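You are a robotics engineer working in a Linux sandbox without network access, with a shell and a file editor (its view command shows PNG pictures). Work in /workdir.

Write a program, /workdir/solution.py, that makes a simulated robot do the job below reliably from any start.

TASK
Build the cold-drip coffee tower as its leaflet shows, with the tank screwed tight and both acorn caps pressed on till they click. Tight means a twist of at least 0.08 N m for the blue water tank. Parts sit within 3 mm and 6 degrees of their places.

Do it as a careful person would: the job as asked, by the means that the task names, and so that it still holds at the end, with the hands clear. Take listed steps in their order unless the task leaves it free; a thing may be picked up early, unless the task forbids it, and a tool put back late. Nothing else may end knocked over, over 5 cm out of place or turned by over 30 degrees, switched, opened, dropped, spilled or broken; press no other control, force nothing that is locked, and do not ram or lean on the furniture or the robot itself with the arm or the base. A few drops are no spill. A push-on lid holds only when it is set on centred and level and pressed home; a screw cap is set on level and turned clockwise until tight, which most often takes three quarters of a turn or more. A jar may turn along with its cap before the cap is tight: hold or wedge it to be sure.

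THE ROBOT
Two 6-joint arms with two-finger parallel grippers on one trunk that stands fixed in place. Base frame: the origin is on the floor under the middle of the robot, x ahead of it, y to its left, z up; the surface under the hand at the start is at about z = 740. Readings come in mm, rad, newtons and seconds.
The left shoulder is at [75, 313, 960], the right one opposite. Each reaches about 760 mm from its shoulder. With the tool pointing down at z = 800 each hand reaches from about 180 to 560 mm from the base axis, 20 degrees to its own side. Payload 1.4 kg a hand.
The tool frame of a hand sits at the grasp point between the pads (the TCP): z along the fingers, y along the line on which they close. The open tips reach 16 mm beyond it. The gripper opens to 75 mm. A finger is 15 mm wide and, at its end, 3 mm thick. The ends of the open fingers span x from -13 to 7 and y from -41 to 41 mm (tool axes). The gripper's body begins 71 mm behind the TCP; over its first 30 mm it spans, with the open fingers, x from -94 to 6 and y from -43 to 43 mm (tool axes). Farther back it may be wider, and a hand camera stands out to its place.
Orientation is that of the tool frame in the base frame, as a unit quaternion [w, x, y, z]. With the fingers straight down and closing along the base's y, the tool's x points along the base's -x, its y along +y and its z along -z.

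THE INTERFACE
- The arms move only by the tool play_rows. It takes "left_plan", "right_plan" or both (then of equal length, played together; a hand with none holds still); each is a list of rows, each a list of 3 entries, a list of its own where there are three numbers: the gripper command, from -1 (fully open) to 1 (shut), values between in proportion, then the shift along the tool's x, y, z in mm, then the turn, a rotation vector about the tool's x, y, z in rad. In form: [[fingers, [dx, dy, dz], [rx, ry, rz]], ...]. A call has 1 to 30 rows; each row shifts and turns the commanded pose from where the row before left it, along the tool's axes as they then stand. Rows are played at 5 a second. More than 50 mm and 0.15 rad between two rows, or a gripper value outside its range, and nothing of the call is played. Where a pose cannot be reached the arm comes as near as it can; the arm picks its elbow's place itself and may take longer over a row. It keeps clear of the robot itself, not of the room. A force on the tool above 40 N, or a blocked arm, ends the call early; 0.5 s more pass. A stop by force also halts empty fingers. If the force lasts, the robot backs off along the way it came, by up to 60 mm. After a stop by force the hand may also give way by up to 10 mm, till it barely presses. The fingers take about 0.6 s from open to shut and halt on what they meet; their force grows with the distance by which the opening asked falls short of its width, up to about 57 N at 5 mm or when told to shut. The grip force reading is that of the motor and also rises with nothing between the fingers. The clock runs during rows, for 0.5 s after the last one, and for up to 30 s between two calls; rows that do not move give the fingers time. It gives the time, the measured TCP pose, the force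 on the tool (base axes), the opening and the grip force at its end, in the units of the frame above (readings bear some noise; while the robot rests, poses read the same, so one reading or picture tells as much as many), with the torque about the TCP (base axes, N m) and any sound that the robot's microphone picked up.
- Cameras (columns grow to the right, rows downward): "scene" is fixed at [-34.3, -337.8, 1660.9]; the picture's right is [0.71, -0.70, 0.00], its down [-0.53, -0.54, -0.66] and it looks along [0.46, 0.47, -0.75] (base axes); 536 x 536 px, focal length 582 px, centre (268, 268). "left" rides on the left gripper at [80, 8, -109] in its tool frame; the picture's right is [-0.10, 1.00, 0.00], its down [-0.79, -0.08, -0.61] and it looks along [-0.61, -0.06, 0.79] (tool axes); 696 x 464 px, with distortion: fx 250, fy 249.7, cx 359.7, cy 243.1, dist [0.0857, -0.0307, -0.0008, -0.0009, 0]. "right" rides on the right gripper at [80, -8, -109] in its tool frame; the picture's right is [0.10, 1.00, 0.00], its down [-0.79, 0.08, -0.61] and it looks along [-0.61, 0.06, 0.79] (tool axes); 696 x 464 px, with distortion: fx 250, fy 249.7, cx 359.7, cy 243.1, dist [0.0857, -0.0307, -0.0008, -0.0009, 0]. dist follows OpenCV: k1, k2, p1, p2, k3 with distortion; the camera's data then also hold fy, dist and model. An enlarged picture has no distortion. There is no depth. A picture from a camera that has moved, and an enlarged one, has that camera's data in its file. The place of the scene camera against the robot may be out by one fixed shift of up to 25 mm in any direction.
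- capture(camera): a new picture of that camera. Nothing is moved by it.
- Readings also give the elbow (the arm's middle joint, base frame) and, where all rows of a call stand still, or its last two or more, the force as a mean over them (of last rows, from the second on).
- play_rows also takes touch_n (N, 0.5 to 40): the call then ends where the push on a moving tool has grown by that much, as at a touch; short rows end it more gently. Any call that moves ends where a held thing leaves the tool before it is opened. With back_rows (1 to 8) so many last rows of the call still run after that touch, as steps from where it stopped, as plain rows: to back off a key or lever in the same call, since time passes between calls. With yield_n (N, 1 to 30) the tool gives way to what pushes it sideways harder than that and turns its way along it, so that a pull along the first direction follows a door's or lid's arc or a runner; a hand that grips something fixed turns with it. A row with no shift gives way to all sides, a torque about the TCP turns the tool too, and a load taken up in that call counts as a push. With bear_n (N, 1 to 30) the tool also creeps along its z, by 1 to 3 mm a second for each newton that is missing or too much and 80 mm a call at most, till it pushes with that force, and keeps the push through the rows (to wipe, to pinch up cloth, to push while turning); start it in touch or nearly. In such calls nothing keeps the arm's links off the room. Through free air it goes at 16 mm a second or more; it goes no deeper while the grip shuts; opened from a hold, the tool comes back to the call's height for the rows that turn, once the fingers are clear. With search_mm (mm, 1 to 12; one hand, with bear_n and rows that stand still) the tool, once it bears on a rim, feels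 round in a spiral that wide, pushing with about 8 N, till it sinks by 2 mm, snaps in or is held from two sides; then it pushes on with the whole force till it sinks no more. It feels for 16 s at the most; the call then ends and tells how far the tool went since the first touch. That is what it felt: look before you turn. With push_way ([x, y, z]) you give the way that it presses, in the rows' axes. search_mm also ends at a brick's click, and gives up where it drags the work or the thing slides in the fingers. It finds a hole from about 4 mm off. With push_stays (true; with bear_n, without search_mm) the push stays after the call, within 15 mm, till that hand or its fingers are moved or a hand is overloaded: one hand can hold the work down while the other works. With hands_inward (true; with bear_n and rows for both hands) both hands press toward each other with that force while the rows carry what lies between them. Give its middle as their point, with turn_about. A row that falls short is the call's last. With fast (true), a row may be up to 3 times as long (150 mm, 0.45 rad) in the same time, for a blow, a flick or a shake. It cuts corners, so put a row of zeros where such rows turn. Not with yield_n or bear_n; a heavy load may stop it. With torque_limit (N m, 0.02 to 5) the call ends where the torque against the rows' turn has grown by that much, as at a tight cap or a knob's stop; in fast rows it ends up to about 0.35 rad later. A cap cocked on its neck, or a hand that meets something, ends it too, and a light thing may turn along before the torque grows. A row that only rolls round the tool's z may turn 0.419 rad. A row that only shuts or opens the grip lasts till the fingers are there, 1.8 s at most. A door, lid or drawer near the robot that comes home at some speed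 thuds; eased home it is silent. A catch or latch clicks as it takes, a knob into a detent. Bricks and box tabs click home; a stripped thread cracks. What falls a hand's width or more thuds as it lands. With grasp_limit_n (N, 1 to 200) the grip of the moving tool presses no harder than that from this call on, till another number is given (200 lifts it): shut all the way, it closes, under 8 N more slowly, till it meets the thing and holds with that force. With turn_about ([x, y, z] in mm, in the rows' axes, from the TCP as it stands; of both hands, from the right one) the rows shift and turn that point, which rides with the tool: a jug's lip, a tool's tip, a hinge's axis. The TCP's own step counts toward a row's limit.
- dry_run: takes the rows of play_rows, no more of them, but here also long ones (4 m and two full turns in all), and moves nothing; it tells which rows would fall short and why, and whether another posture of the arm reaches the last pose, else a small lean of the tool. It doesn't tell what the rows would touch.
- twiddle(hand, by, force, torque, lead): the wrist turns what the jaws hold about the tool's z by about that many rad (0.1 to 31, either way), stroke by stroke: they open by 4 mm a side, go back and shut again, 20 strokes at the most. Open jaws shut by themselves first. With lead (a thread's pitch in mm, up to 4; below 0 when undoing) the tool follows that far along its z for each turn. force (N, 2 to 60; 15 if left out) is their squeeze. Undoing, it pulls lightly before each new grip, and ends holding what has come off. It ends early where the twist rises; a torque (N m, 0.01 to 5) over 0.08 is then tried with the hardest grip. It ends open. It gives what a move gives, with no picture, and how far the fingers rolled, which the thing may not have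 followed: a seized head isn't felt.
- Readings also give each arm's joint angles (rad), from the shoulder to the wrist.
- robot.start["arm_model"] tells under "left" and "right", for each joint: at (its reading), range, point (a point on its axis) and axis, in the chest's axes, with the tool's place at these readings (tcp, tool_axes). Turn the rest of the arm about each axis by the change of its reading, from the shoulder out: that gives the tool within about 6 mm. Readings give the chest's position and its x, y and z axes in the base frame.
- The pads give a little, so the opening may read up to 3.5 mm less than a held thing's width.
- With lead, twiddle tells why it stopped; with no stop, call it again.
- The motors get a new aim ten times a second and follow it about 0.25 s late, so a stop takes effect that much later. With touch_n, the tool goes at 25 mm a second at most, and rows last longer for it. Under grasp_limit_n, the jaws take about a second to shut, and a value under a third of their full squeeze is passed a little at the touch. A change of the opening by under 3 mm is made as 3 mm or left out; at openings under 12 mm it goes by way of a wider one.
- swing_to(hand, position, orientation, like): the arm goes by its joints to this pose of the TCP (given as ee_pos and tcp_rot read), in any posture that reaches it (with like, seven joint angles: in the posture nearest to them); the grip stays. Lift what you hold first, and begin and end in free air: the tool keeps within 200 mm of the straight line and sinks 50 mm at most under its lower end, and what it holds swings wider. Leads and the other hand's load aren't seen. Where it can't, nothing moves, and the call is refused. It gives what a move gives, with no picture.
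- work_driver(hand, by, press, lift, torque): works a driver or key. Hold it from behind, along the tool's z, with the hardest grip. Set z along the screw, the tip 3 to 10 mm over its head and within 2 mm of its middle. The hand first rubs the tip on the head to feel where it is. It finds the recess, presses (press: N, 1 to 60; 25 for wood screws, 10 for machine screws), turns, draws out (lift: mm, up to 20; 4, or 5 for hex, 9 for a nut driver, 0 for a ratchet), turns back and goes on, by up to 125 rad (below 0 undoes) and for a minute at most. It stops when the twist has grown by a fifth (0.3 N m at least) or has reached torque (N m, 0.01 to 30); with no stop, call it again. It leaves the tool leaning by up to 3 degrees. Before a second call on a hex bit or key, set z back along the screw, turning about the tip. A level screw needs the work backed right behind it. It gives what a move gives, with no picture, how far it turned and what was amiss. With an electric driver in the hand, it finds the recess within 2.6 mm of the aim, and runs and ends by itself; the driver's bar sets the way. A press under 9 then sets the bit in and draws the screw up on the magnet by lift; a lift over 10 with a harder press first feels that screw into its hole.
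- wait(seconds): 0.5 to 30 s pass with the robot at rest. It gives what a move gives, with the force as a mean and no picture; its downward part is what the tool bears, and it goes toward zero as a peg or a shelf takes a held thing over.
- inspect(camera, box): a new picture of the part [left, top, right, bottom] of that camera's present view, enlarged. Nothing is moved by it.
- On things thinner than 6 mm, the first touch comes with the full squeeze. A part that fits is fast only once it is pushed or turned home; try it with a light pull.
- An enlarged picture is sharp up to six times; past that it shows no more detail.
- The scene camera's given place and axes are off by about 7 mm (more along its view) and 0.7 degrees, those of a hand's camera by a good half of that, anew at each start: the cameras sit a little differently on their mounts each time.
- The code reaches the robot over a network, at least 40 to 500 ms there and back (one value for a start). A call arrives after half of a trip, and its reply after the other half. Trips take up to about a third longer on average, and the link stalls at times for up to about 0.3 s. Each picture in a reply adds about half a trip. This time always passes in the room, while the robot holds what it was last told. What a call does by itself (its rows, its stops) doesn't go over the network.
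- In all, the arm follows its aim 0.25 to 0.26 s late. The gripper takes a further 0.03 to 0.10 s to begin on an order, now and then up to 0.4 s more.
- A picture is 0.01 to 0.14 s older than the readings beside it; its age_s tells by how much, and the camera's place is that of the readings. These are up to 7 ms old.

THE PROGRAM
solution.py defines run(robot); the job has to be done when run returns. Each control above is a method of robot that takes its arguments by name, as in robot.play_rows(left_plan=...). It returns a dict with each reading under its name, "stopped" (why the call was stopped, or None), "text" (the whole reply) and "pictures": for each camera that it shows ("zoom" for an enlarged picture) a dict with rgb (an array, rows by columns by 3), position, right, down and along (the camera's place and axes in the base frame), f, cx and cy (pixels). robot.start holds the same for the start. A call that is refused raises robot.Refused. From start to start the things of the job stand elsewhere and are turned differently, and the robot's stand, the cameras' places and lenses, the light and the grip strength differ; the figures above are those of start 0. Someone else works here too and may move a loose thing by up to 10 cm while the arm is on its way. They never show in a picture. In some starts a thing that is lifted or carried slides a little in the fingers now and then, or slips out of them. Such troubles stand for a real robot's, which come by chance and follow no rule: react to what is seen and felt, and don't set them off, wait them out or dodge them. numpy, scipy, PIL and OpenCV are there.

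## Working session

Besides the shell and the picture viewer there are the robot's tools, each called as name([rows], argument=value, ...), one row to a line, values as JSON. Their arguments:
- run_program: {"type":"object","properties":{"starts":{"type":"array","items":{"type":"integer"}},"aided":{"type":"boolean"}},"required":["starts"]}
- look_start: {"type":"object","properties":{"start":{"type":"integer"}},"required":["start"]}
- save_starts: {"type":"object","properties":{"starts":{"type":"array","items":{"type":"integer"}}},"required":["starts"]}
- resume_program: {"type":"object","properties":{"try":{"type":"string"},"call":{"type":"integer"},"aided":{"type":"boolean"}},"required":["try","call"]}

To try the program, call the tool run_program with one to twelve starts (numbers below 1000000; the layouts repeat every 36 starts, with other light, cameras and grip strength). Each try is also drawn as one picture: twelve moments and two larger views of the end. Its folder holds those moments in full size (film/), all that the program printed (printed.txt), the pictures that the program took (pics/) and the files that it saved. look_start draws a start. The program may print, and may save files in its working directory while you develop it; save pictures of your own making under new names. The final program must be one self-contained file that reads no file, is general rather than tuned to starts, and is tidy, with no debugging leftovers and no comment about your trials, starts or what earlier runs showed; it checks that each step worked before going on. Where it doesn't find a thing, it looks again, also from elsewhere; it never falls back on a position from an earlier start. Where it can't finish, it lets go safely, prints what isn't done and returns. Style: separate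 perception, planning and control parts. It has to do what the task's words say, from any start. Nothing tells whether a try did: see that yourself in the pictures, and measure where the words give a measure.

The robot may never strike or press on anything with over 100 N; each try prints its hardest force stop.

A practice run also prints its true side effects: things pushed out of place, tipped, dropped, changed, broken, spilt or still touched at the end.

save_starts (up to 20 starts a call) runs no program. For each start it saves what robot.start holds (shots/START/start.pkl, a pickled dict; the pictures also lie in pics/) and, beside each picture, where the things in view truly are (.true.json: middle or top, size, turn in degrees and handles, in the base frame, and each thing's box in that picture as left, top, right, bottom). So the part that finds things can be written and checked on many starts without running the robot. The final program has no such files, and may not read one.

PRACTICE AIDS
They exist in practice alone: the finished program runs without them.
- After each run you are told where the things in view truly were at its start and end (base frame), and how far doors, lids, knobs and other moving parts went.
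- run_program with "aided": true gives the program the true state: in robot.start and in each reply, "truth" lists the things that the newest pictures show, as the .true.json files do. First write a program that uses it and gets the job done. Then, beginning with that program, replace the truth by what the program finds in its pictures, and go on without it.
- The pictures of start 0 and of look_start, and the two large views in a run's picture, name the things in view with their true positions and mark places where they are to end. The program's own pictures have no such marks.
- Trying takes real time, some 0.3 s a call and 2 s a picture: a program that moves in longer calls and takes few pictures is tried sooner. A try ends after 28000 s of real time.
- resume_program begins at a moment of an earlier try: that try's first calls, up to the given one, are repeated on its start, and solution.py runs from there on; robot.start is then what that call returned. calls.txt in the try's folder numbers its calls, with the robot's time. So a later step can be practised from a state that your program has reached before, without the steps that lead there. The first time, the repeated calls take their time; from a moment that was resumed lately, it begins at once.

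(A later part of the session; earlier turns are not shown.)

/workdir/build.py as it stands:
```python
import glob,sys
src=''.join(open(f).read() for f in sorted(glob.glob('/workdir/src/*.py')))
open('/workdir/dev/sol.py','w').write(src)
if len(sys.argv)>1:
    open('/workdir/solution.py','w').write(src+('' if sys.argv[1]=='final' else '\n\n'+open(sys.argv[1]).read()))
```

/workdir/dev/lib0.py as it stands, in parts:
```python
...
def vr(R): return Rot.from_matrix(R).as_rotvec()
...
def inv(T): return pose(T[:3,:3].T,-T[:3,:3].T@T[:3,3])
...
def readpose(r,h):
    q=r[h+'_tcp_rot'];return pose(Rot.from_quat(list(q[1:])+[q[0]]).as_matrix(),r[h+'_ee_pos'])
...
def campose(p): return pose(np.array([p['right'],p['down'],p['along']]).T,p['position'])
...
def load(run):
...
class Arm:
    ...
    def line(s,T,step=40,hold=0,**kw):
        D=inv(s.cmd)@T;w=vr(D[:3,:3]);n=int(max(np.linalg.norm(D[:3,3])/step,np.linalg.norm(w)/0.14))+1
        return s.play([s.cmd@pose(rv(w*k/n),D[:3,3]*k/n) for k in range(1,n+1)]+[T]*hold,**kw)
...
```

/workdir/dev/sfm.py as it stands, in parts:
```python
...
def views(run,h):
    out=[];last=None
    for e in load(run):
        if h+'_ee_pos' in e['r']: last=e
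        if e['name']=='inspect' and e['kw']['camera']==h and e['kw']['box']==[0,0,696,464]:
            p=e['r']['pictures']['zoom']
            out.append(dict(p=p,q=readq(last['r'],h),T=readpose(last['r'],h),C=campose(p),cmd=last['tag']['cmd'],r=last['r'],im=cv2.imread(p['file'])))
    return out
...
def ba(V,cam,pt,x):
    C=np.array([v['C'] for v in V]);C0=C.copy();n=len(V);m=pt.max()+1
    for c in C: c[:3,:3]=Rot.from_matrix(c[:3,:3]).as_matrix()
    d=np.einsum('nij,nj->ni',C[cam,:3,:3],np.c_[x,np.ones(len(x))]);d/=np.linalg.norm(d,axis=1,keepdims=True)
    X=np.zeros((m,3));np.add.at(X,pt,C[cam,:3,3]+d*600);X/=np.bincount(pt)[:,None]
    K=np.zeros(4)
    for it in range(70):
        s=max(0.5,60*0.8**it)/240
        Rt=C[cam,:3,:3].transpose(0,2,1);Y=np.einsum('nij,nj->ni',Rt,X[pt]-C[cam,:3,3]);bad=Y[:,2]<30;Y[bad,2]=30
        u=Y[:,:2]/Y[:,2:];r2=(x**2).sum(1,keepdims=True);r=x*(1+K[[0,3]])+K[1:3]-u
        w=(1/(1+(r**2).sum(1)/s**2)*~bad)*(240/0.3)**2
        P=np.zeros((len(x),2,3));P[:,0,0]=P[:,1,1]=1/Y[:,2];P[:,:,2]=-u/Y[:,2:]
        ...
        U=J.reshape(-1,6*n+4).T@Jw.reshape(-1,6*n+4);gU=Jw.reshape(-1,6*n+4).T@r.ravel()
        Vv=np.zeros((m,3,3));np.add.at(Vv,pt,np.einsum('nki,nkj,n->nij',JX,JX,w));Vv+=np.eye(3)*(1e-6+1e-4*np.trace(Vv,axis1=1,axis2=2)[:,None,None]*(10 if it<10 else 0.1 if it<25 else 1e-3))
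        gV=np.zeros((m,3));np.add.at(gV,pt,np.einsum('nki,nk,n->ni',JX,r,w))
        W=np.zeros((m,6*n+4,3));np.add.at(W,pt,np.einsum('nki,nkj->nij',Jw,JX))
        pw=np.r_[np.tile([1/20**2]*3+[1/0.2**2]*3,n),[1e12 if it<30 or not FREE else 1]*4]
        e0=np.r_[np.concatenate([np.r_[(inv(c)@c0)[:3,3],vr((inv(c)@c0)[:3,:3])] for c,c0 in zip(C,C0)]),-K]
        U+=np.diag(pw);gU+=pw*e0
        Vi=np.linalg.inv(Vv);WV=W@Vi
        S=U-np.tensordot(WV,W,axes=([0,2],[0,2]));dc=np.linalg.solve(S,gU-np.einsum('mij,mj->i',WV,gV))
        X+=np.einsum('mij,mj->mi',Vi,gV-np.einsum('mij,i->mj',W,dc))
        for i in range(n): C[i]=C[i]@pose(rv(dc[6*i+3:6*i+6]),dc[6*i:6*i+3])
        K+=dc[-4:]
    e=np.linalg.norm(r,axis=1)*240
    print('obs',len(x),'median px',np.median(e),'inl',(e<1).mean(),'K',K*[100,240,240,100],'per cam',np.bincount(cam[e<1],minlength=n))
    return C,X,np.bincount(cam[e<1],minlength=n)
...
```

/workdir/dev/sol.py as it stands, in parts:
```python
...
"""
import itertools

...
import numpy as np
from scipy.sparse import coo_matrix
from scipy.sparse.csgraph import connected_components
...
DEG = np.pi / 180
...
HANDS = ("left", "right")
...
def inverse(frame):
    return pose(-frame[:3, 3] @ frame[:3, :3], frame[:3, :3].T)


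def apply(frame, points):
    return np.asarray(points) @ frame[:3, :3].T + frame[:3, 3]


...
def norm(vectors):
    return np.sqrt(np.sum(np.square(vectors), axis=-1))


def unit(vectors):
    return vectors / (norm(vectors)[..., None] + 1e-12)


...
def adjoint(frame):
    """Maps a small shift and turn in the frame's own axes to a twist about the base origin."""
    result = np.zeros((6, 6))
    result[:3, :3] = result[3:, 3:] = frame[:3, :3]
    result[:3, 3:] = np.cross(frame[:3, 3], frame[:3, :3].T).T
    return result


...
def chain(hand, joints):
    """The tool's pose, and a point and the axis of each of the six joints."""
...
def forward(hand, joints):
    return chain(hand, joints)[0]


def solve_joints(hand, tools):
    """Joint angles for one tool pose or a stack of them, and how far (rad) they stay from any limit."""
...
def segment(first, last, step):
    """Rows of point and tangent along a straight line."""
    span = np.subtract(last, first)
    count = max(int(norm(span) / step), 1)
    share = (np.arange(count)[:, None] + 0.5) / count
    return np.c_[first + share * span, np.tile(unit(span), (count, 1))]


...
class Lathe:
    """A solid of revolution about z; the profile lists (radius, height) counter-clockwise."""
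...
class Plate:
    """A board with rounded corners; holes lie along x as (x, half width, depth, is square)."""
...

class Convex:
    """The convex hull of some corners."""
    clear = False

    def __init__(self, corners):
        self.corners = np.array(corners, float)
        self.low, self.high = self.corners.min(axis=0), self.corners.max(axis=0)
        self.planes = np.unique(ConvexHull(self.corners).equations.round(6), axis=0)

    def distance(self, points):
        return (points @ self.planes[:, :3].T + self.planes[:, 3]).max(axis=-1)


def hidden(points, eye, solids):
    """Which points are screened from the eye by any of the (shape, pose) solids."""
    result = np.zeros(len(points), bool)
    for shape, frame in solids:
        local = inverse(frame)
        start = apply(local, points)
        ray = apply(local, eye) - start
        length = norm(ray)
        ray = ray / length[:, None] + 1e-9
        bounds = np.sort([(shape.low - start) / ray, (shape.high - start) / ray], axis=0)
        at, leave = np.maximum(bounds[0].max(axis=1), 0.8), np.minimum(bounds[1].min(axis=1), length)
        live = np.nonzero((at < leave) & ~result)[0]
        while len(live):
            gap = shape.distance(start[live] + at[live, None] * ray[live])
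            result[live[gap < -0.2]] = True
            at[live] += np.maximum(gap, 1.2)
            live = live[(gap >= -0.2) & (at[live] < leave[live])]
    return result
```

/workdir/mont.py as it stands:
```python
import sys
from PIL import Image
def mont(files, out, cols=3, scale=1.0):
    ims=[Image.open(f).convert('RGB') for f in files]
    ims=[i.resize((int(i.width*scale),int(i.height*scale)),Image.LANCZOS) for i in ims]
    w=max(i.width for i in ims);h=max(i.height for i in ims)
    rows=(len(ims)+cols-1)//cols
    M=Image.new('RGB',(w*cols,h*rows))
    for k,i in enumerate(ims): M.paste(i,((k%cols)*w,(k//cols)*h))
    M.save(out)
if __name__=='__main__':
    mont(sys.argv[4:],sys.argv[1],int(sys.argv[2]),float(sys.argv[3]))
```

```bash
cd /workdir && cat > tmp/t.py <<'E'
import sys; sys.path.insert(0,'/workdir/dev')
from lib0 import *
import cv2
rows=[]
for s in (2,7):
    L=load(f'runs/008_start{s}');row=[]
    for h in ('left','right'):
        P=[e['r']['pictures']['zoom'] for e in L if e['name']=='inspect' and e['kw']['camera']==h and e['kw']['box'][0]==0][:10]
        m=np.mean([cv2.imread(p['file']) for p in P],0);print({k:P[0][k] for k in('f','cx','cy')})
        m=(255*(m/255)**.6).astype(np.uint8)[190:,180:600]
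        row.append(cv2.resize(m,None,fx=2,fy=2,interpolation=cv2.INTER_CUBIC))
    rows.append(np.hstack(row))
cv2.imwrite('tmp/m.png',np.vstack(rows))
E
python3 tmp/t.py; ls runs/007_start1/pics/*.png runs/003_start0/pics/*.png | tr '\n' ' '
```

```text
{'f': 239.4, 'cx': 368.7, 'cy': 245.5}
{'f': 239.4, 'cx': 368.7, 'cy': 245.5}
{'f': 239.4, 'cx': 368.7, 'cy': 245.5}
{'f': 239.4, 'cx': 368.7, 'cy': 245.5}
runs/003_start0/pics/000_left.png runs/003_start0/pics/000_right.png runs/003_start0/pics/000_scene.png runs/003_start0/pics/011_left.png runs/003_start0/pics/012_zoom.png runs/003_start0/pics/013_zoom.png runs/003_start0/pics/014_zoom.png runs/003_start0/pics/019_left.png runs/003_start0/pics/020_zoom.png runs/007_start1/pics/000_left.png runs/007_start1/pics/000_right.png runs/007_start1/pics/000_scene.png runs/007_start1/pics/005_zoom.png runs/007_start1/pics/006_zoom.png runs/007_start1/pics/007_zoom.png runs/007_start1/pics/010_zoom.png runs/007_start1/pics/011_zoom.png runs/007_start1/pics/012_zoom.png runs/007_start1/pics/016_zoom.png runs/007_start1/pics/017_zoom.png runs/007_start1/pics/018_zoom.png runs/007_start1/pics/022_zoom.png runs/007_start1/pics/023_zoom.png runs/007_start1/pics/024_zoom.png 
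```

View /workdir/tmp/m.png

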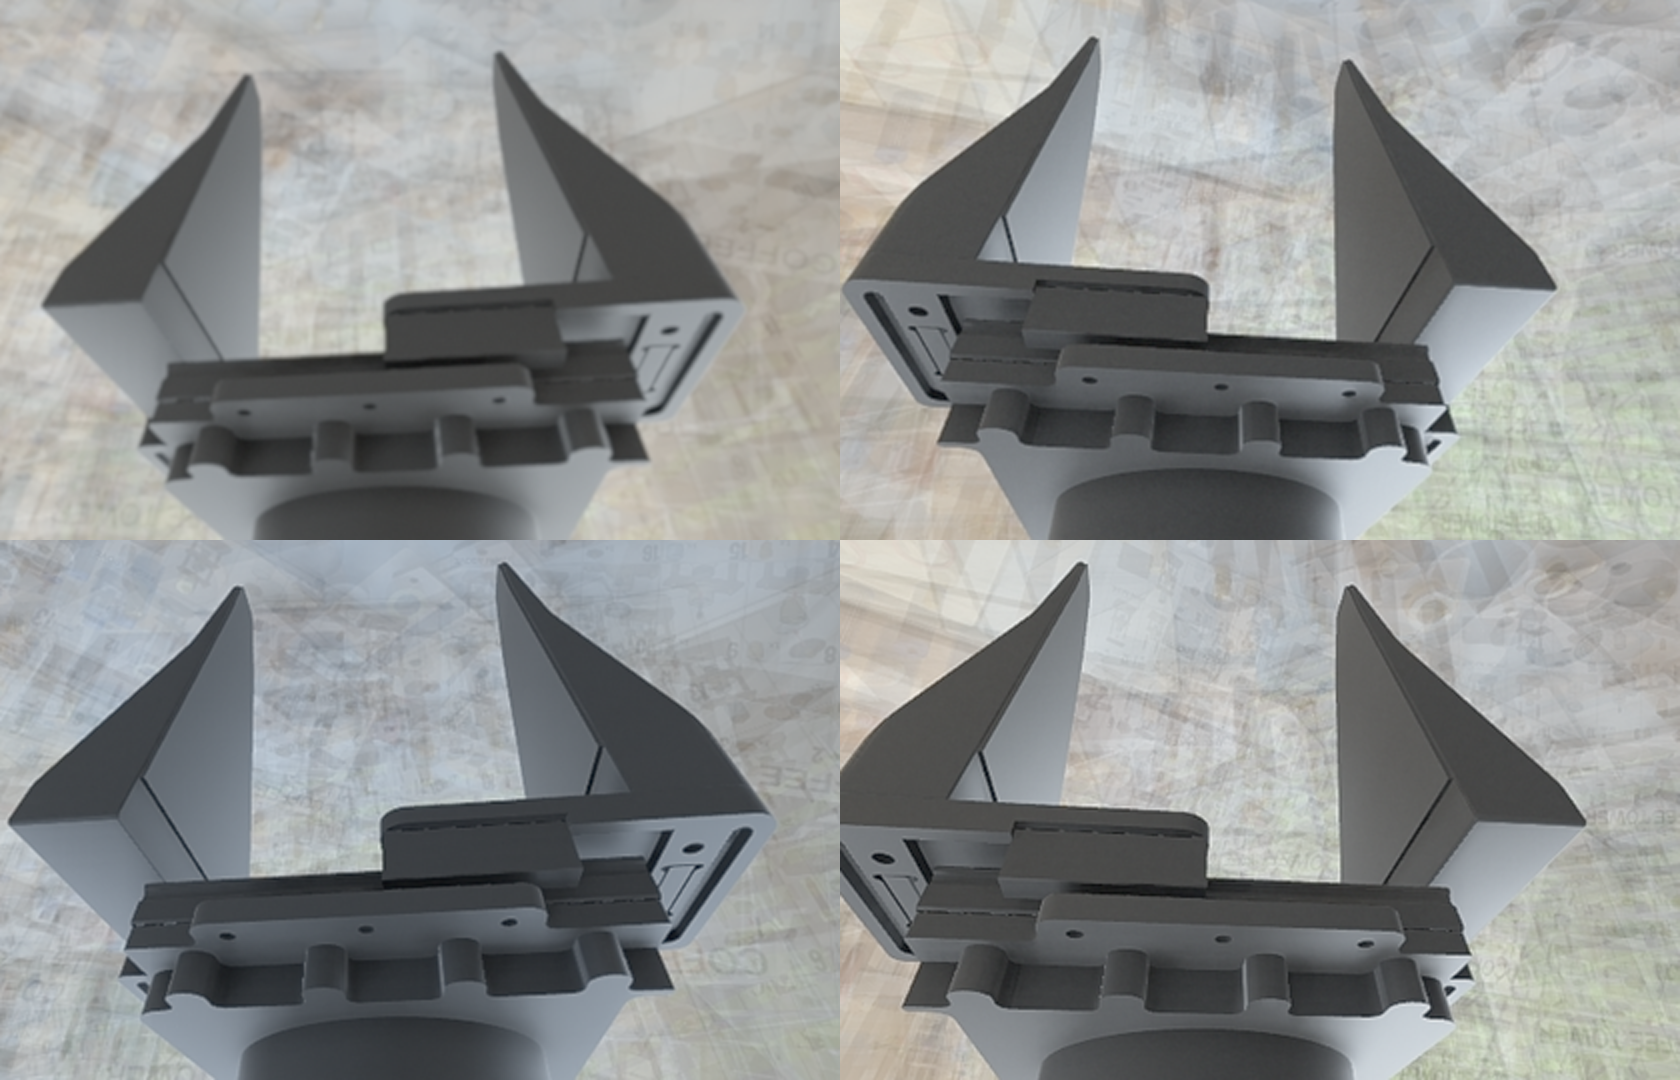

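```bash
cd /workdir && cat > tmp/t.py <<'E'
import sys; sys.path.insert(0,'/workdir/dev')
from lib0 import *
np.set_printoptions(precision=2)
for s in (2,3,7,9,13):
    L=load(f'runs/008_start{s}')
    for h in ('left','right'):
        M=[[],[]];last=None
        for e in L:
            if h+'_ee_pos' in e['r']: last=e
            if e['name']=='inspect' and e['kw']['camera']==h: M[e['kw']['box'][0]>0].append(inv(campose(e['r']['pictures']['zoom']))@readpose(last['r'],h))
        M0=inv(campose(L[0]['r']['pictures'][h]))@readpose(L[0]['r'],h)
        f=lambda Ms:np.array([np.r_[(inv(M0)@m)[:3,3],np.degrees(vr((inv(M0)@m)[:3,:3]))] for m in Ms[:10]])
        print(s,h,inv(M0)[:3,3],'mean',f(M[0]).mean(0),'sd',f(M[0]).std(0),'2nd-1st',(f(M[1])-f(M[0])).std(0))
E
python3 tmp/t.py; python3 mont.py tmp/m.png 3 0.8 runs/007_start1/pics/{007,012,018}_zoom.png runs/007_start1/pics/{006,011,023}_zoom.png
```

```text
2 left [  79.23    8.3  -108.88] mean [ 0.14  0.01 -0.1   0.11 -0.02 -0.05] sd [0.14 0.22 0.15 0.03 0.04 0.05] 2nd-1st [0.07 0.19 0.03 0.01 0.   0.03]
2 right [  80.75   -7.82 -110.53] mean [ 0.01  0.17 -0.14  0.01  0.03  0.06] sd [0.18 0.12 0.12 0.04 0.04 0.05] 2nd-1st [0.04 0.07 0.12 0.01 0.01 0.  ]
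3 left [  79.21    8.38 -108.65] mean [ 0.05  0.1  -0.02  0.01 -0.09 -0.03] sd [0.31 0.29 0.15 0.05 0.05 0.09] 2nd-1st [0.04 0.06 0.02 0.   0.   0.01]
3 right [  80.46   -8.2  -110.55] mean [-0.27  0.28 -0.18 -0.08  0.08  0.01] sd [0.18 0.22 0.23 0.04 0.08 0.06] 2nd-1st [0.03 0.   0.01 0.   0.   0.  ]
7 left [  81.29    8.52 -106.92] mean [ 0.11 -0.03  0.25  0.    0.05  0.04] sd [0.18 0.38 0.12 0.06 0.04 0.04] 2nd-1st [0. 0. 0. 0. 0. 0.]
7 right [  81.99   -8.52 -109.47] mean [ 0.02 -0.3  -0.1   0.02 -0.07 -0.04] sd [0.19 0.18 0.16 0.04 0.06 0.05] 2nd-1st [0.02 0.06 0.   0.01 0.   0.01]
9 left [  79.03    8.4  -108.69] mean [ 0.11  0.04  0.11  0.04  0.09 -0.06] sd [0.12 0.14 0.15 0.05 0.03 0.06] 2nd-1st [0.05 0.04 0.03 0.   0.01 0.  ]
9 right [  80.88   -8.01 -110.39] mean [ 0.17  0.1   0.03 -0.03  0.01  0.03] sd [0.19 0.12 0.22 0.06 0.05 0.06] 2nd-1st [0.04 0.14 0.09 0.03 0.02 0.02]
13 left [  79.07    8.31 -108.9 ] mean [ 0.06 -0.11 -0.16  0.01  0.01  0.02] sd [0.15 0.14 0.14 0.03 0.04 0.04] 2nd-1st [0. 0. 0. 0. 0. 0.]
13 right [  80.84   -8.32 -110.15] mean [ 0.12  0.07  0.16 -0.07  0.04 -0.04] sd [0.21 0.18 0.15 0.04 0.03 0.05] 2nd-1st [0.02 0.02 0.01 0.   0.   0.  ]
```

View /workdir/tmp/m.png

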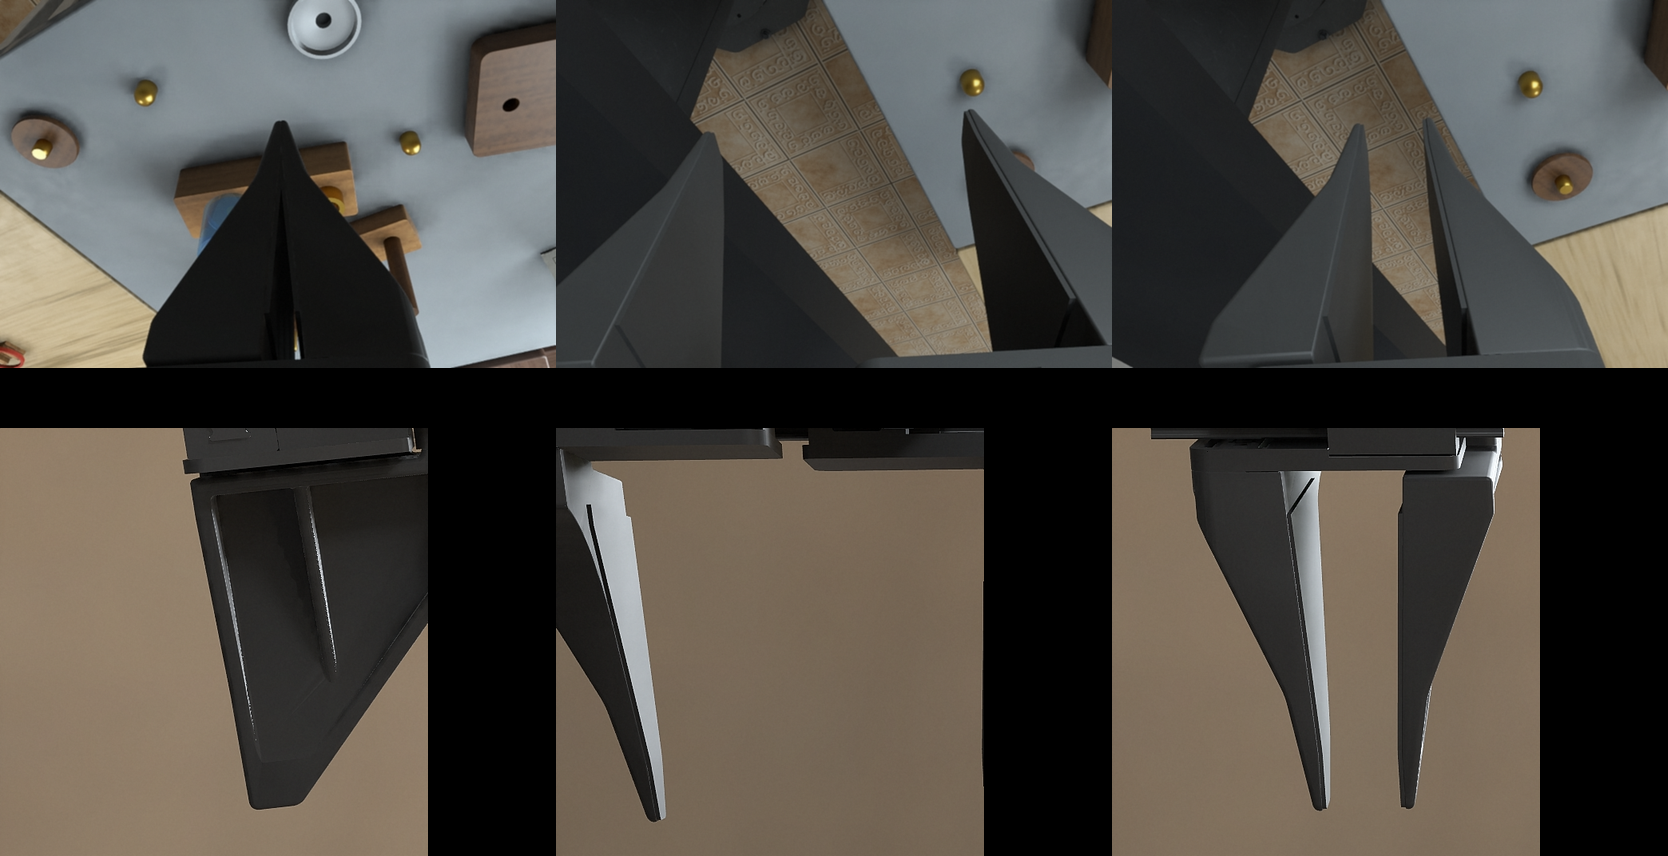

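```bash
cd /workdir
python3 - <<'E'
import re
s=open('/workdir/src/20_shapes.py').read()
old=s[s.index('class Convex:'):s.index('def hidden(')]
new='''class Convex:
    """The convex hull of some corners, with points strewn over its skin."""
    clear = False

    def __init__(self, corners, step=9.0):
        corners = np.array(corners, float)
        hull = ConvexHull(corners)
        self.low, self.high = corners.min(axis=0), corners.max(axis=0)
        self.planes = np.unique(hull.equations.round(6), axis=0)
        shares = np.array([(a, b, 24 - a - b) for a in range(25) for b in range(25 - a)]) / 24
        points = np.vstack([corners, *(shares @ corners[hull.simplices])])
        self.skin = points[np.unique(np.rint(points / step), axis=0, return_index=True)[1]]
        self.skin = np.unique(np.vstack([corners, self.skin]), axis=0)

    def distance(self, points):
        return (points @ self.planes[:, :3].T + self.planes[:, 3]).max(axis=-1)


def cuboid(xs, ys, zs, step=12.0):
    return Convex(list(itertools.product(xs, ys, zs)), step)


class Wire:
    """Bare lines, each given by its corners."""

    def __init__(self, lines):
        self.lines = lines

    def edges(self, _eye, step):
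        return np.vstack([segment(first, last, step) for line in self.lines for first, last in zip(line, line[1:])])


'''
s=s.replace(old,new)
open('/workdir/src/20_shapes.py','w').write(s)
E
cat > src/30_kit.py <<'E'


# ======================================================================================
# The kit and the hands
# ======================================================================================

POST_X = 64.0
DOME = [(8.45 * np.cos(angle), 11.3 + 8.45 * np.sin(angle)) for angle in np.arange(0, 90, 15) * DEG]
SHAPES = {
    "base": Plate(179, 99.5, 26, 7.7, [(-POST_X, 6.4, 16, False), (POST_X, 6.4, 16, False), (0, 28.3, 16, False)]),
    "round-hole shelf": Plate(159.5, 57.5, 10, 4.5,
                              [(-POST_X, 5.5, 10, False), (POST_X, 5.5, 10, False), (0, 24.5, 10, False)]),
    "square-hole shelf": Plate(159.5, 47.5, 10, 4.5,
                               [(-POST_X, 5.5, 10, False), (POST_X, 5.5, 10, False), (0, 9.57, 10, True)]),
    "rack": Plate(230, 52, 22, 4.4),
    "block": Plate(160, 55, 40, 4),
    "tray": Plate(120, 170, 12, 2),
    "stand": Lathe([(0, 0), (27, 0), (27, 12), (0, 12)], clear=True),
    "cork pad": Lathe([(0, 0), (25.9, 0), (27.4, 1.5), (27.4, 7.8), (26.2, 9), (0, 9)]),
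    "carafe": Lathe([(0, 0), (24.45, 0), (27.25, 2.8), (27.25, 42), (21, 54), (21, 60), (18.2, 60), (18.2, 54),
                     (24.3, 42), (24.3, 4), (0, 4)], clear=True),
    "funnel": Lathe([(4.9, 0), (15, 0), (16.4, 1.4), (16.4, 8), (23, 8), (23, 20), (4.9, 8)]),
    "two-pin post": Lathe([(0, 0), (3.8, 0), (5, 1.2), (5, 14), (9, 14), (9, 98), (5, 98), (5, 120.8), (3.8, 122),
                           (0, 122)]),
    "collar": Lathe([(21.45, 0), (22.2, 0), (23.25, 1.2), (23.25, 7), (28, 7), (28, 15), (22.55, 15), (21.45, 11.5)]),
    "cup": Lathe([(0, 0), (18.15, 0), (20.15, 2), (20.15, 24), (26, 24), (26, 60), (23.1, 60), (23.1, 27), (18, 27),
                  (18, 4), (0, 4)], clear=True),
    "filter": Lathe([(0, 0), (16.3, 0), (17.3, 1), (17.3, 3), (2.5, 3), (2.5, 36), (6, 36), (6, 49), (5, 50), (0, 50)]),
    "dish": Lathe([(5.9, 0), (20.1, 0), (21.6, 1.5), (21.6, 6), (26, 6), (26, 15), (23.35, 15), (23.35, 8), (5.9, 7)]),
    "socket post": Lathe([(0, 0), (9, 0), (9, 86), (5, 86), (5, 103.8), (3.8, 105), (0, 105)]),
    "acorn cap": Lathe([(0, 0), (8.45, 0), *DOME, (0, 19.75)]),
    "valve": Lathe([(0, 0), (3, 0), (3, 12), (9, 12), (9, 31), (14, 31), (14, 46), (9.45, 46), (9.45, 33), (0, 33)]),
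    "tank": Lathe([(0, 0), (9, 0), (9, 10), (28.05, 10), (28.05, 60.7), (25.2, 60.7), (25.2, 14), (0, 14)], clear=True),
    "lid": Lathe([(0, 0), (23.1, 0), (24.6, 1.5), (24.6, 6), (28, 6), (28, 10), (27, 11), (7, 11), (7, 22.5),
                  (5.5, 24), (0, 24)]),
}

# A finger in tool axes, with y counted outward from its pad.
FINGER_END = [(7, 0, 16), (7, 3, 16), (-5, 0, 16), (-5, 3, 16), (8, 0, -12), (8, 8, -12), (-31, 0, -12), (-31, 8, -12)]
FINGER_ROOT = [(8, 0, -12), (8, 8, -12), (-31, 0, -12), (-31, 8, -12), (10, 24, -53), (-93, 24, -53), (-93, 2, -53),
               (10, 2, -66), (10, 25, -66), (-93, 2, -66), (-93, 25, -66)]
FINGERS = {side: [Convex(np.multiply(corners, [1, side, 1]), step) for corners, step in ((FINGER_END, 5), (FINGER_ROOT, 10))]
           for side in (-1, 1)}
PALM = [cuboid((-94, 11), (-45, 45), (-92, -62)), cuboid((-76, -12), (-32, 32), (-200, -92), 20),
        cuboid((-12, 80), (-12, 12), (-135, -117))]
CAMERA_CASE = cuboid((-21, 21), (-17, 17), (-28, -0.5))
E
cat > src/40_perception.py <<'E'


# ======================================================================================
# Perception: bodies with uncertain poses, fitted to the edges in the hand cameras' pictures
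# ======================================================================================

class Body:
    """Something that rests on a parent, off its resting pose by deviation (in units of its spread)."""

    def __init__(self, name="", shape=None):
        self.name, self.shape = name, shape
        self.parent, self.rest, self.spread, self.deviation = None, np.eye(4), np.zeros((6, 6)), np.zeros(6)

    def settle(self, frame, spread, parent=None, axes=None):
        """Rests it at a pose; the spread (3 in mm, 3 in degrees) holds in its own axes, or in those given."""
        self.parent, self.deviation = parent, np.zeros(6)
        self.rest = inverse(parent.pose) @ frame if parent else frame
        self.spread = np.diag(np.multiply(spread, [1, 1, 1, DEG, DEG, DEG]))
        if axes is not None:
            self.spread = adjoint(inverse(frame) @ axes) @ self.spread

    @property
    def pose(self):
        step = self.spread @ self.deviation
        local = self.rest @ pose(step[:3], step[3:])
        return self.parent.pose @ local if self.parent else local

    @property
    def position(self):
        return self.pose[:3, 3]

    def twists(self):
        """The twist about the base origin that each unit of deviation gives."""
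        return adjoint(self.pose) @ self.spread

    def lineage(self):
        return [self] + (self.parent.lineage() if self.parent else [])


class Hand(Body):
    """Where a tool truly is: its joint readings plus their offsets, their sag under weight and their play."""
    PLAY = np.array([0.12, 0.08, 0.08, 0.15, 0.15, 0.15]) * DEG
    WEIGHT_CENTRE = (-35.0, 0.0, -100.0)

    def __init__(self, name, start):
        super().__init__(name)
        self.spread, self.offsets, self.sag, self.lens = np.diag(self.PLAY), np.zeros(6), np.zeros(6), 1.0
        self.read(start)
        picture = start["pictures"][name]
        axes = Rotation.from_matrix(np.c_[picture["right"], picture["down"], picture["along"]]).as_matrix()
        self.mount = inverse(forward(name, self.joints)) @ pose(picture["position"], axes)

    def read(self, reply):
        turn = Rotation.from_quat(np.roll(reply[f"{self.name}_tcp_rot"], -1)).as_matrix()
        self.joints = solve_joints(self.name, pose(reply[f"{self.name}_ee_pos"], turn))[0]
        self.opening = reply[f"{self.name}_width"]

    def levers(self, joints):
        """The lever (m) of the gripper's weight about each joint."""
        tool, points, axes = chain(self.name, joints)
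        return np.cross(apply(tool, self.WEIGHT_CENTRE) - points, axes)[:, 2] / 1000

    def error(self, joints):
        """True joint angles less read ones."""
        return self.offsets + self.sag * self.levers(joints) + self.spread @ self.deviation

    @property
    def true_joints(self):
        return self.joints + self.error(self.joints)

    @property
    def pose(self):
        return forward(self.name, self.true_joints)

    def joint_twists(self):
        _, points, axes = chain(self.name, self.true_joints)
        return np.vstack([np.cross(points, axes).T, axes.T])

    def twists(self):
        return self.joint_twists() @ self.spread

    def pieces(self, opening):
        """The gripper's solids in tool axes."""
        fingers = [(piece, pose((0, side * opening / 2, 0))) for side in FINGERS for piece in FINGERS[side]]
        return fingers + [(piece, np.eye(4)) for piece in PALM] + [(CAMERA_CASE, self.mount)]

    def solids(self):
        tool = self.pose
        return [(shape, tool @ frame) for shape, frame in self.pieces(self.opening)]


class View:
    """An undistorted picture from the camera on a hand."""

    def __init__(self, picture, hand):
        self.image, self.hand, self.nominal_focal = np.ascontiguousarray(picture["rgb"]), hand, picture["f"]
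        self.centre = np.array([picture["cx"], picture["cy"]]) - 0.5
        self.size = np.array(self.image.shape[1::-1])

    @property
    def focal(self):
        return self.nominal_focal * self.hand.lens

    @property
    def camera(self):
        return self.hand.pose @ self.hand.mount

    def rays(self, pixels):
        return np.c_[(pixels - self.centre) / self.focal, np.ones(len(pixels))]

    def free_of_gripper(self):
        """A mask of the pixels that the hand's own gripper doesn't cover."""
        mask = np.ones(self.image.shape[:2], np.uint8)
        for shape, frame in self.hand.pieces(self.hand.opening):
            local = apply(inverse(self.hand.mount) @ frame, shape.skin)
            local = local[local[:, 2] > 10]
            if len(local):
                outline = cv2.convexHull((local[:, :2] / local[:, 2:] * self.focal + self.centre).astype(np.int32))
                cv2.fillConvexPoly(mask, outline, 0)
        return cv2.erode(mask, np.ones((9, 9), np.uint8))
E
cat > src/42_calibration.py <<'E'


def feature_tracks(views):
    """Follows spots of texture through the views: for each sighting its view, its spot and its pixel."""
    sift = cv2.SIFT_create(1000, contrastThreshold=0.015, enable_precise_upscale=True)
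    pixels, looks = [], []
    for view in views:
        spots, look = sift.detectAndCompute(cv2.cvtColor(view.image, cv2.COLOR_RGB2GRAY), view.free_of_gripper())
        pixels.append(np.array([spot.pt for spot in spots]))
        looks.append(np.sqrt(look / look.sum(axis=1, keepdims=True)))
    starts = np.cumsum([0] + [len(spots) for spots in pixels])
    links = []
    for a, b in itertools.combinations(range(len(views)), 2):
        unlike = 1 - looks[a] @ looks[b].T
        best, two = unlike.argmin(axis=1), np.partition(unlike, 1, axis=1)[:, :2]
        first = np.nonzero((two[:, 0] < 0.55 * two[:, 1]) & (two[:, 0] <= unlike.min(axis=0)[best]))[0]
        if len(first) >= 20:
            agree = cv2.findEssentialMat(views[a].rays(pixels[a][first])[:, :2], views[b].rays(pixels[b][best[first]])[:, :2],
                                         np.eye(3), cv2.USAC_MAGSAC, 0.999, 0.7 / views[a].focal)[1]
            if agree is not None and agree.sum() >= 15:
                links.append(np.c_[starts[a] + first, starts[b] + best[first]][agree.ravel() > 0])
    links = np.vstack(links).T
    labels = connected_components(coo_matrix((np.ones(links.shape[1]), links), (starts[-1],) * 2), directed=False)[1]
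    kept = np.bincount(labels)[labels] >= 3
    view_of = np.repeat(np.arange(len(views)), np.diff(starts))
    return view_of[kept], np.unique(labels[kept], return_inverse=True)[1], np.vstack(pixels)[kept]


def summed(index, values, count):
    """Sums the values that share an index."""
    picker = coo_matrix((np.ones(len(index)), (index, np.arange(len(index)))), (count, len(index)))
    return (picker @ values.reshape(len(index), -1)).reshape(count, *values.shape[1:])


class Calibration:
    """Finds each arm's reading errors by a bundle adjustment of wide views through the arms' kinematics.

    Unknown for a hand: six joint offsets, six sags, the camera's turn about the TCP and its focal length.
    Unknown for a view: the joints' play. A spot is a direction and a nearness as seen from MIDDLE.
    """
    SPREAD = np.r_[np.array([1, 1, 1, 3, 2, 2, 0, 1.5, 1.5, 6, 10, 6, 0.3, 0.3, 0.3]) * DEG, 0.003, 3, 3, 3]
    MIDDLE = np.array([300.0, 100.0, 1050.0])

    def __init__(self, hands, views):
        self.hands, self.views = hands, views
        self.mounts = [hand.mount for hand in hands]
        self.view_of, self.spot_of, pixels = feature_tracks(views)
        self.rays = views[0].rays(pixels)
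        self.values = np.zeros(len(hands) * len(self.SPREAD) + 6 * len(views))
        cameras = np.array([view.camera for view in views])[self.view_of]
        guesses = cameras[:, :3, 3] - self.MIDDLE + 700 * np.einsum("nij,nj->ni", cameras[:, :3, :3], unit(self.rays))
        self.spots = unit(summed(self.spot_of, np.c_[guesses / 1000, np.ones(len(guesses))], self.spot_of.max() + 1))

    def publish(self):
        """Writes the values into the hands, and returns how each camera's twist and lens depend on them."""
        size = len(self.SPREAD)
        basis = np.zeros((len(self.views), 7, len(self.values)))
        for number, (hand, mount) in enumerate(zip(self.hands, self.mounts)):
            own = slice(number * size, (number + 1) * size)
            offsets, sag, turn, lens, shift = np.split(self.values[own] * self.SPREAD, [6, 12, 15, 16])
            hand.offsets, hand.sag, hand.mount, hand.lens = offsets, sag, pose(shift, turn=turn) @ mount, 1 + lens[0]
            for index, posture in enumerate(view.hand for view in self.views):
                if posture.name == hand.name:
                    play = len(self.hands) * size + 6 * index + np.arange(6)
                    posture.offsets, posture.sag, posture.mount, posture.lens = offsets, sag, hand.mount, hand.lens
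                    posture.deviation = self.values[play]
                    joints = posture.joint_twists()
                    basis[index, :6, own] = self.SPREAD * np.c_[joints, joints * posture.levers(posture.joints),
                                                                adjoint(posture.pose)[:, 3:], np.zeros(6), adjoint(posture.pose)[:, :3]]
                    basis[index, 6, own.start + 15] = self.SPREAD[15]
                    basis[index][:6, play] = posture.twists()
        return basis.reshape(-1, len(self.values))

    def improve(self, tolerance):
        """One Gauss-Newton step with the spots eliminated; gives the misses (px) before it."""
        basis, count = self.publish(), len(self.views)
        cameras = np.array([view.camera for view in self.views])[self.view_of]
        lenses = np.array([view.hand.lens for view in self.views])[self.view_of]
        eyes, spots = cameras[:, :3, 3], self.spots[self.spot_of]
        rays = unit(np.c_[self.rays[:, :2], lenses])
        seen = np.einsum("nij,nj->ni", cameras[:, :3, :3], rays)
        sight = spots[:, :3] + spots[:, 3:] * (self.MIDDLE - eyes) / 1000
        way = unit(sight)
        across = (np.eye(3) - way[:, :, None] * way[:, None]) / norm(sight)[:, None, None]
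        by_spot = np.concatenate([across, across @ (self.MIDDLE - eyes)[..., None] / 1000], axis=2)
        by_shift = -across * spots[:, 3:, None] / 1000
        by_turn = np.cross(eyes[:, None], by_shift) + np.cross(np.eye(3), seen[:, None])
        by_lens = (seen * rays[:, 2:] - cameras[:, :3, 2]) * rays[:, 2:]
        misses = norm(seen - way) * self.views[0].focal
        weights = self.views[0].focal / max(0.4, tolerance / 2) / np.sqrt(1 + (misses / tolerance) ** 2)
        rows = np.concatenate([by_spot, by_shift, by_turn, by_lens[..., None], (seen - way)[..., None]], axis=2)
        rows *= weights[:, None, None]
        products = rows.transpose(0, 2, 1) @ rows
        of_spot = summed(self.spot_of, products[:, :4], len(self.spots))
        of_view = summed(self.view_of, products[:, 4:11], count)
        mixed = summed(self.spot_of * count + self.view_of, products[:, 4:11, :4], len(self.spots) * count)
        mixed = mixed.reshape(len(self.spots), -1, 4)
        loose = np.linalg.inv(of_spot[..., :4] + np.eye(4) + 1e6 * self.spots[:, :, None] * self.spots[:, None])
        passed = mixed @ loose
        matrix = block_diag(*of_view[..., 4:11]) - np.tensordot(passed, mixed, axes=([0, 2], [0, 2]))
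        pull = of_view[..., 11].ravel() - np.einsum("mij,mj->i", passed, of_spot[..., 11])
        step = np.linalg.solve(basis.T @ matrix @ basis + np.eye(len(self.values)), basis.T @ pull - self.values)
        self.values = self.values + step
        self.spots = unit(self.spots + np.einsum("mij,mj->mi", loose, of_spot[..., 11] - (basis @ step) @ mixed))
        return misses

    def solve(self):
        """Calibrates the hands; gives the share of sightings explained, and the spots that are well placed."""
        for tolerance in np.maximum(60 * 0.65 ** np.arange(20), 0.4):
            misses = self.improve(tolerance)
        self.publish()
        sure = (np.bincount(self.spot_of, misses < 0.7) >= 4) & (self.spots[:, 3] > 0.1)
        return np.mean(misses < 0.7), self.MIDDLE + 1000 * self.spots[sure, :3] / self.spots[sure, 3:]
E
sed -i 's/^import itertools/import copy\nimport itertools/; s/^from scipy.sparse import coo_matrix/from scipy.linalg import block_diag\nfrom scipy.sparse import coo_matrix/' src/10_geometry.py
python3 build.py
cat > dev/data.py <<'E'
import sys,os; sys.path.insert(0,'/workdir/dev')
os.environ['OPENBLAS_NUM_THREADS']='1'
from sol import *
import lib0,pickle,time
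cv2.setNumThreads(1)
def pic(p): return dict(p,rgb=cv2.imread(p['file'])[...,::-1])
def survey_data(run):
    L=lib0.load(run);hands={h:Hand(h,L[0]['r']) for h in HANDS};wide=[];near=[];truth={}
    for e in L:
        for t in e['r'].get('truth',[]) or []: truth[(t['name'],*t['centre'])]=t
        if 'left_ee_pos' in e['r']:
            for h in hands.values(): h.read(e['r'])
        if e['name']=='inspect' and len(near)<20:
            p=pic(e['r']['pictures']['zoom'])
            if e['kw']['box'][0]==0: wide.append(View(p,copy.copy(hands[e['kw']['camera']])))
            else: near.append(View(p,wide[-1].hand))
    return hands,wide,near,list(truth.values())
E
cat > tmp/t.py <<'E'
import sys; sys.path.insert(0,'/workdir/dev')
from data import *
np.set_printoptions(precision=1)
for s in sys.argv[1:]:
    run=f'runs/008_start{s}';hands,wide,near,truth=survey_data(run)
    t=time.time();C=Calibration(list(hands.values()),wide);t1=time.time();share,X=C.solve()
    print(s,'t %.1f %.1f'%(t1-t,time.time()-t1),len(C.rays),'share %.2f'%share,len(X),'min per view',np.bincount(C.view_of,minlength=20).min(),'play',C.values[38:].reshape(-1,6).std(0))
    for v in C.values[:38].reshape(2,-1)*C.SPREAD: print('   ',v[:6]/DEG,v[6:12]/DEG,v[12:15]/DEG,'%.2f%%'%(v[15]*100),v[16:])
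    pickle.dump((hands,[v.hand for v in wide],X),open(run+'/cal.pkl','wb'))
E
python3 tmp/t.py 2 3 4 5 6 7 > tmp/a.txt & python3 tmp/t.py 8 9 10 11 12 13 > tmp/b.txt; wait; cat tmp/a.txt tmp/b.txt
```

```text
2 t 2.8 0.6 2410 share 0.85 234 min per view 32 play [0.7 0.3 0.3 0.5 0.5 0.5]
    [-0.6  0.5 -0.2  0.6 -0.6  0.4] [ 0.   0.9 -0.1  2.6  8.5  0.5] [-0.3  0.3 -0. ] -0.07% [5.5 0.9 0.1]
    [-0.7  0.6  0.2 -0.2 -2.6  1.1] [0.  0.6 0.1 1.7 7.2 0.3] [0.2 0.  0. ] 0.15% [-0.  -0.9 -0.4]
3 t 3.3 0.5 2108 share 0.87 220 min per view 9 play [0.7 0.4 0.3 0.3 0.4 0.5]
    [ 0.  -0.4 -0.1 -0.3 -1.1  2. ] [0.  1.4 0.3 3.  6.9 0.3] [-0.4  0.5 -0.1] -0.08% [ 4.6  3.7 -1.9]
    [-0.   0.2 -0.3  0.5  0.5 -1.2] [ 0.   0.7 -0.4  0.1  6.8  0.2] [ 0.3 -0.3 -0. ] -0.03% [ 0.2  1.1 -0.1]
4 t 3.0 0.5 2533 share 0.85 252 min per view 8 play [0.8 0.3 0.2 0.3 0.5 0.4]
    [ 0.  -0.6  0.1  1.5  2.5  2.9] [0.  1.3 0.4 3.6 7.8 0.1] [-0.2  0.2 -0.1] 0.01% [ 0.2  4.2 -0.7]
    [ 0.3  0.1 -0.1 -0.  -1.9 -0.2] [ 0.   1.  -0.   1.8 10.2  0.6] [ 0.1  0.4 -0. ] 0.11% [3.  0.9 1.1]
5 t 3.1 0.5 2345 share 0.87 235 min per view 14 play [0.7 0.3 0.2 0.3 0.4 0.4]
    [-0.1 -0.  -0.1  0.4 -2.2  0.8] [ 0.   1.4 -0.2  2.7  7.3 -0.1] [ 0.4 -0.  -0. ] 0.02% [-1.1 -2.2  3.7]
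    [-0.9  0.7 -0.4  2.4 -0.8 -0.9] [ 0.   0.6 -0.3  3.1  6.5  0.3] [ 0.1  0.  -0.1] -0.07% [-1.   4.4  0.3]
6 t 2.7 0.5 2110 share 0.88 207 min per view 16 play [0.9 0.3 0.2 0.3 0.4 0.5]
    [ 1.1  0.2 -0.  -0.1  0.1 -0.1] [0.  1.1 0.3 3.7 8.9 0.2] [0.3 0.2 0. ] -0.02% [ 6.8  0.2 -0.8]
    [-1.2  0.6  0.2  2.6 -0.5 -1. ] [ 0.   1.  -0.1  3.1  9.1  0. ] [ 0.1 -0.1 -0. ] -0.04% [ 3.3 -0.6  2. ]
7 t 3.3 0.5 1701 share 0.87 178 min per view 14 play [0.6 0.2 0.1 0.3 0.4 0.5]
    [ 0.6  0.4 -0.3 -0.2  1.7  1. ] [ 0.   1.3 -0.2  2.8  5.   0.2] [-0.4 -0.1 -0. ] -0.11% [-6.7  1.  -0.7]
    [ 0.   0.7  0.1 -1.  -1.4 -5.3] [ 0.   1.1 -0.1  1.9  6.1  0.4] [-0.3  0.1 -0.1] 0.15% [-6.8  0.8  1.8]
8 t 2.7 0.5 2045 share 0.84 173 min per view 12 play [0.8 0.3 0.3 0.3 0.5 0.6]
    [ 0.2  0.1 -0.  -0.8  0.8  1.5] [ 0.   0.9  0.2  1.8  5.5 -0.2] [-0.1 -0.3 -0. ] 0.08% [0.7 0.2 2.7]
    [-0.8  0.6 -0.3  0.1 -2.8 -1.7] [0.  0.5 0.1 1.7 6.6 0.3] [-0.2 -0.1 -0. ] 0.04% [ 1.7  1.4 -0.1]
9 t 3.1 0.5 2048 share 0.87 203 min per view 1 play [0.7 0.2 0.1 0.3 0.5 0.5]
    [-1.7 -0.1  0.8  4.1 -1.4 -1. ] [ 0.   1.1  0.8  4.1  7.4 -0.1] [ 0.2  0.  -0. ] -0.09% [2.1 2.9 0.9]
    [ 1.8 -0.1  0.4 -0.1  0.3 -2.9] [0.  1.  0.2 2.5 6.2 0.1] [-0.3 -0.1 -0.1] -0.01% [-3.  -1.7 -1.5]
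10 t 3.2 0.5 2997 share 0.84 279 min per view 60 play [0.7 0.4 0.4 0.5 0.5 0.4]
    [ 1.4 -0.7  0.1 -3.2 -0.   2.3] [ 0.   0.9 -0.   2.2  8.4 -0. ] [-0.2  0.2 -0.1] -0.09% [-0.7  2.6  3.4]
    [-2.3  0.5  0.   1.3 -2.5  2.1] [ 0.   0.9 -0.2  0.9  6.2  0.2] [-0.   0.   0.1] 0.01% [ 1.2 -1.3  2. ]
11 t 2.9 0.5 1590 share 0.89 153 min per view 15 play [0.8 0.4 0.4 0.6 0.4 0.4]
    [ 2.1  0.3 -0.9 -1.8 -0.3  0.6] [ 0.   0.9 -0.3  1.7  7.8  0. ] [-0.1  0.2  0. ] -0.10% [ 5.4 -3.6 -1.1]
    [-2.2  1.2 -0.4  4.3  1.2 -2.1] [ 0.   1.  -0.5  6.9  8.8  0.5] [ 0.4  0.5 -0. ] 0.10% [-0.1 -1.   5.1]
12 t 2.9 0.5 2475 share 0.84 228 min per view 13 play [0.7 0.3 0.2 0.3 0.4 0.6]
    [ 2.5 -0.4  0.2 -2.4  1.1  1.9] [ 0.   1.   0.2  2.9  3.8 -0.1] [-0.  0. -0.] -0.11% [ 4.1 -2.2 -3. ]
    [-1.8  0.3  0.6  2.4  1.1 -1.4] [0.  0.4 0.4 1.9 6.9 0. ] [ 0.5 -0.  -0. ] -0.01% [-0.2  0.5  0.8]
13 t 2.9 0.5 2328 share 0.88 243 min per view 43 play [0.8 0.2 0.1 0.3 0.4 0.5]
    [ 0.1  0.1 -0.  -3.1  1.6 -3.9] [0.  1.2 0.1 1.9 6.5 0.1] [-0.3 -0.3  0.1] -0.05% [ 4.3  0.7 -0.9]
    [-0.2  0.7  0.2 -4.5 -2.6 -3.1] [ 0.   0.8  0.2  1.3  7.5 -0.1] [-0.1  0.2 -0.1] 0.07% [-3.9  0.3  5.8]
```

```bash
cd /workdir && cat > tmp/t.py <<'E'
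import sys; sys.path.insert(0,'/workdir/dev')
from data import *
D=[]
for s in range(2,14):
    run=f'runs/008_start{s}';h0,wide,near,truth=survey_data(run);hands=pickle.load(open(run+'/cal.pkl','rb'))[0]
    for h in HANDS:
        D.append((h,h0[h].mount,hands[h].mount,np.mean([v.image for v in wide if v.hand.name==h],0).astype(np.float32),wide[0].centre,wide[0].focal,hands[h].opening))
pickle.dump(D,open('tmp/means.pkl','wb'))
print([d[-1] for d in D])
# rectify on the plane x=X0 (front faces) and on the pads' planes
def rect(d,P):
    Y=apply(inverse(d[2]),P);u=(Y[...,:2]/Y[...,2:]*d[5]+d[4]).astype(np.float32);return cv2.remap(d[3],u[...,0],u[...,1],cv2.INTER_CUBIC)
S=6;rows=[]
for h in HANDS:
    z,y=np.mgrid[25:-75:-1/S,-75:75:1/S];a=np.mean([rect(d,np.dstack([z*0+7,y,z])) for d in D if d[0]==h],0)
    z,x=np.mgrid[25:-75:-1/S,-45:15:1/S];b=[np.mean([rect(d,np.dstack([x,z*0+s*37.5,z])) for d in D if d[0]==h],0) for s in(-1,1)]
    im=np.ascontiguousarray((255*(np.hstack([a]+b).clip(0)/255)**.6).astype(np.uint8)[...,::-1])
    for k in range(5,100,10): im[k*S,::4]=(0,0,255);cv2.putText(im,str(25-k),(2,k*S),0,.45,(0,0,255))
    for k in range(5,270,10): im[::4,k*S]=(0,0,255);cv2.putText(im,str(k-75 if k<150 else (k-150)%60-45),(k*S,12),0,.45,(0,0,255))
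    rows.append(im)
cv2.imwrite('tmp/m.png',np.vstack(rows))
E
python3 tmp/t.py
```

```text
[75.0, 75.0, 75.0, 75.0, 75.1, 75.1, 75.0, 75.0, 75.0, 75.0, 75.1, 75.1, 75.0, 75.0, 74.9, 74.9, 74.9, 74.9, 75.0, 75.0, 75.0, 75.0, 75.0, 75.0]
```

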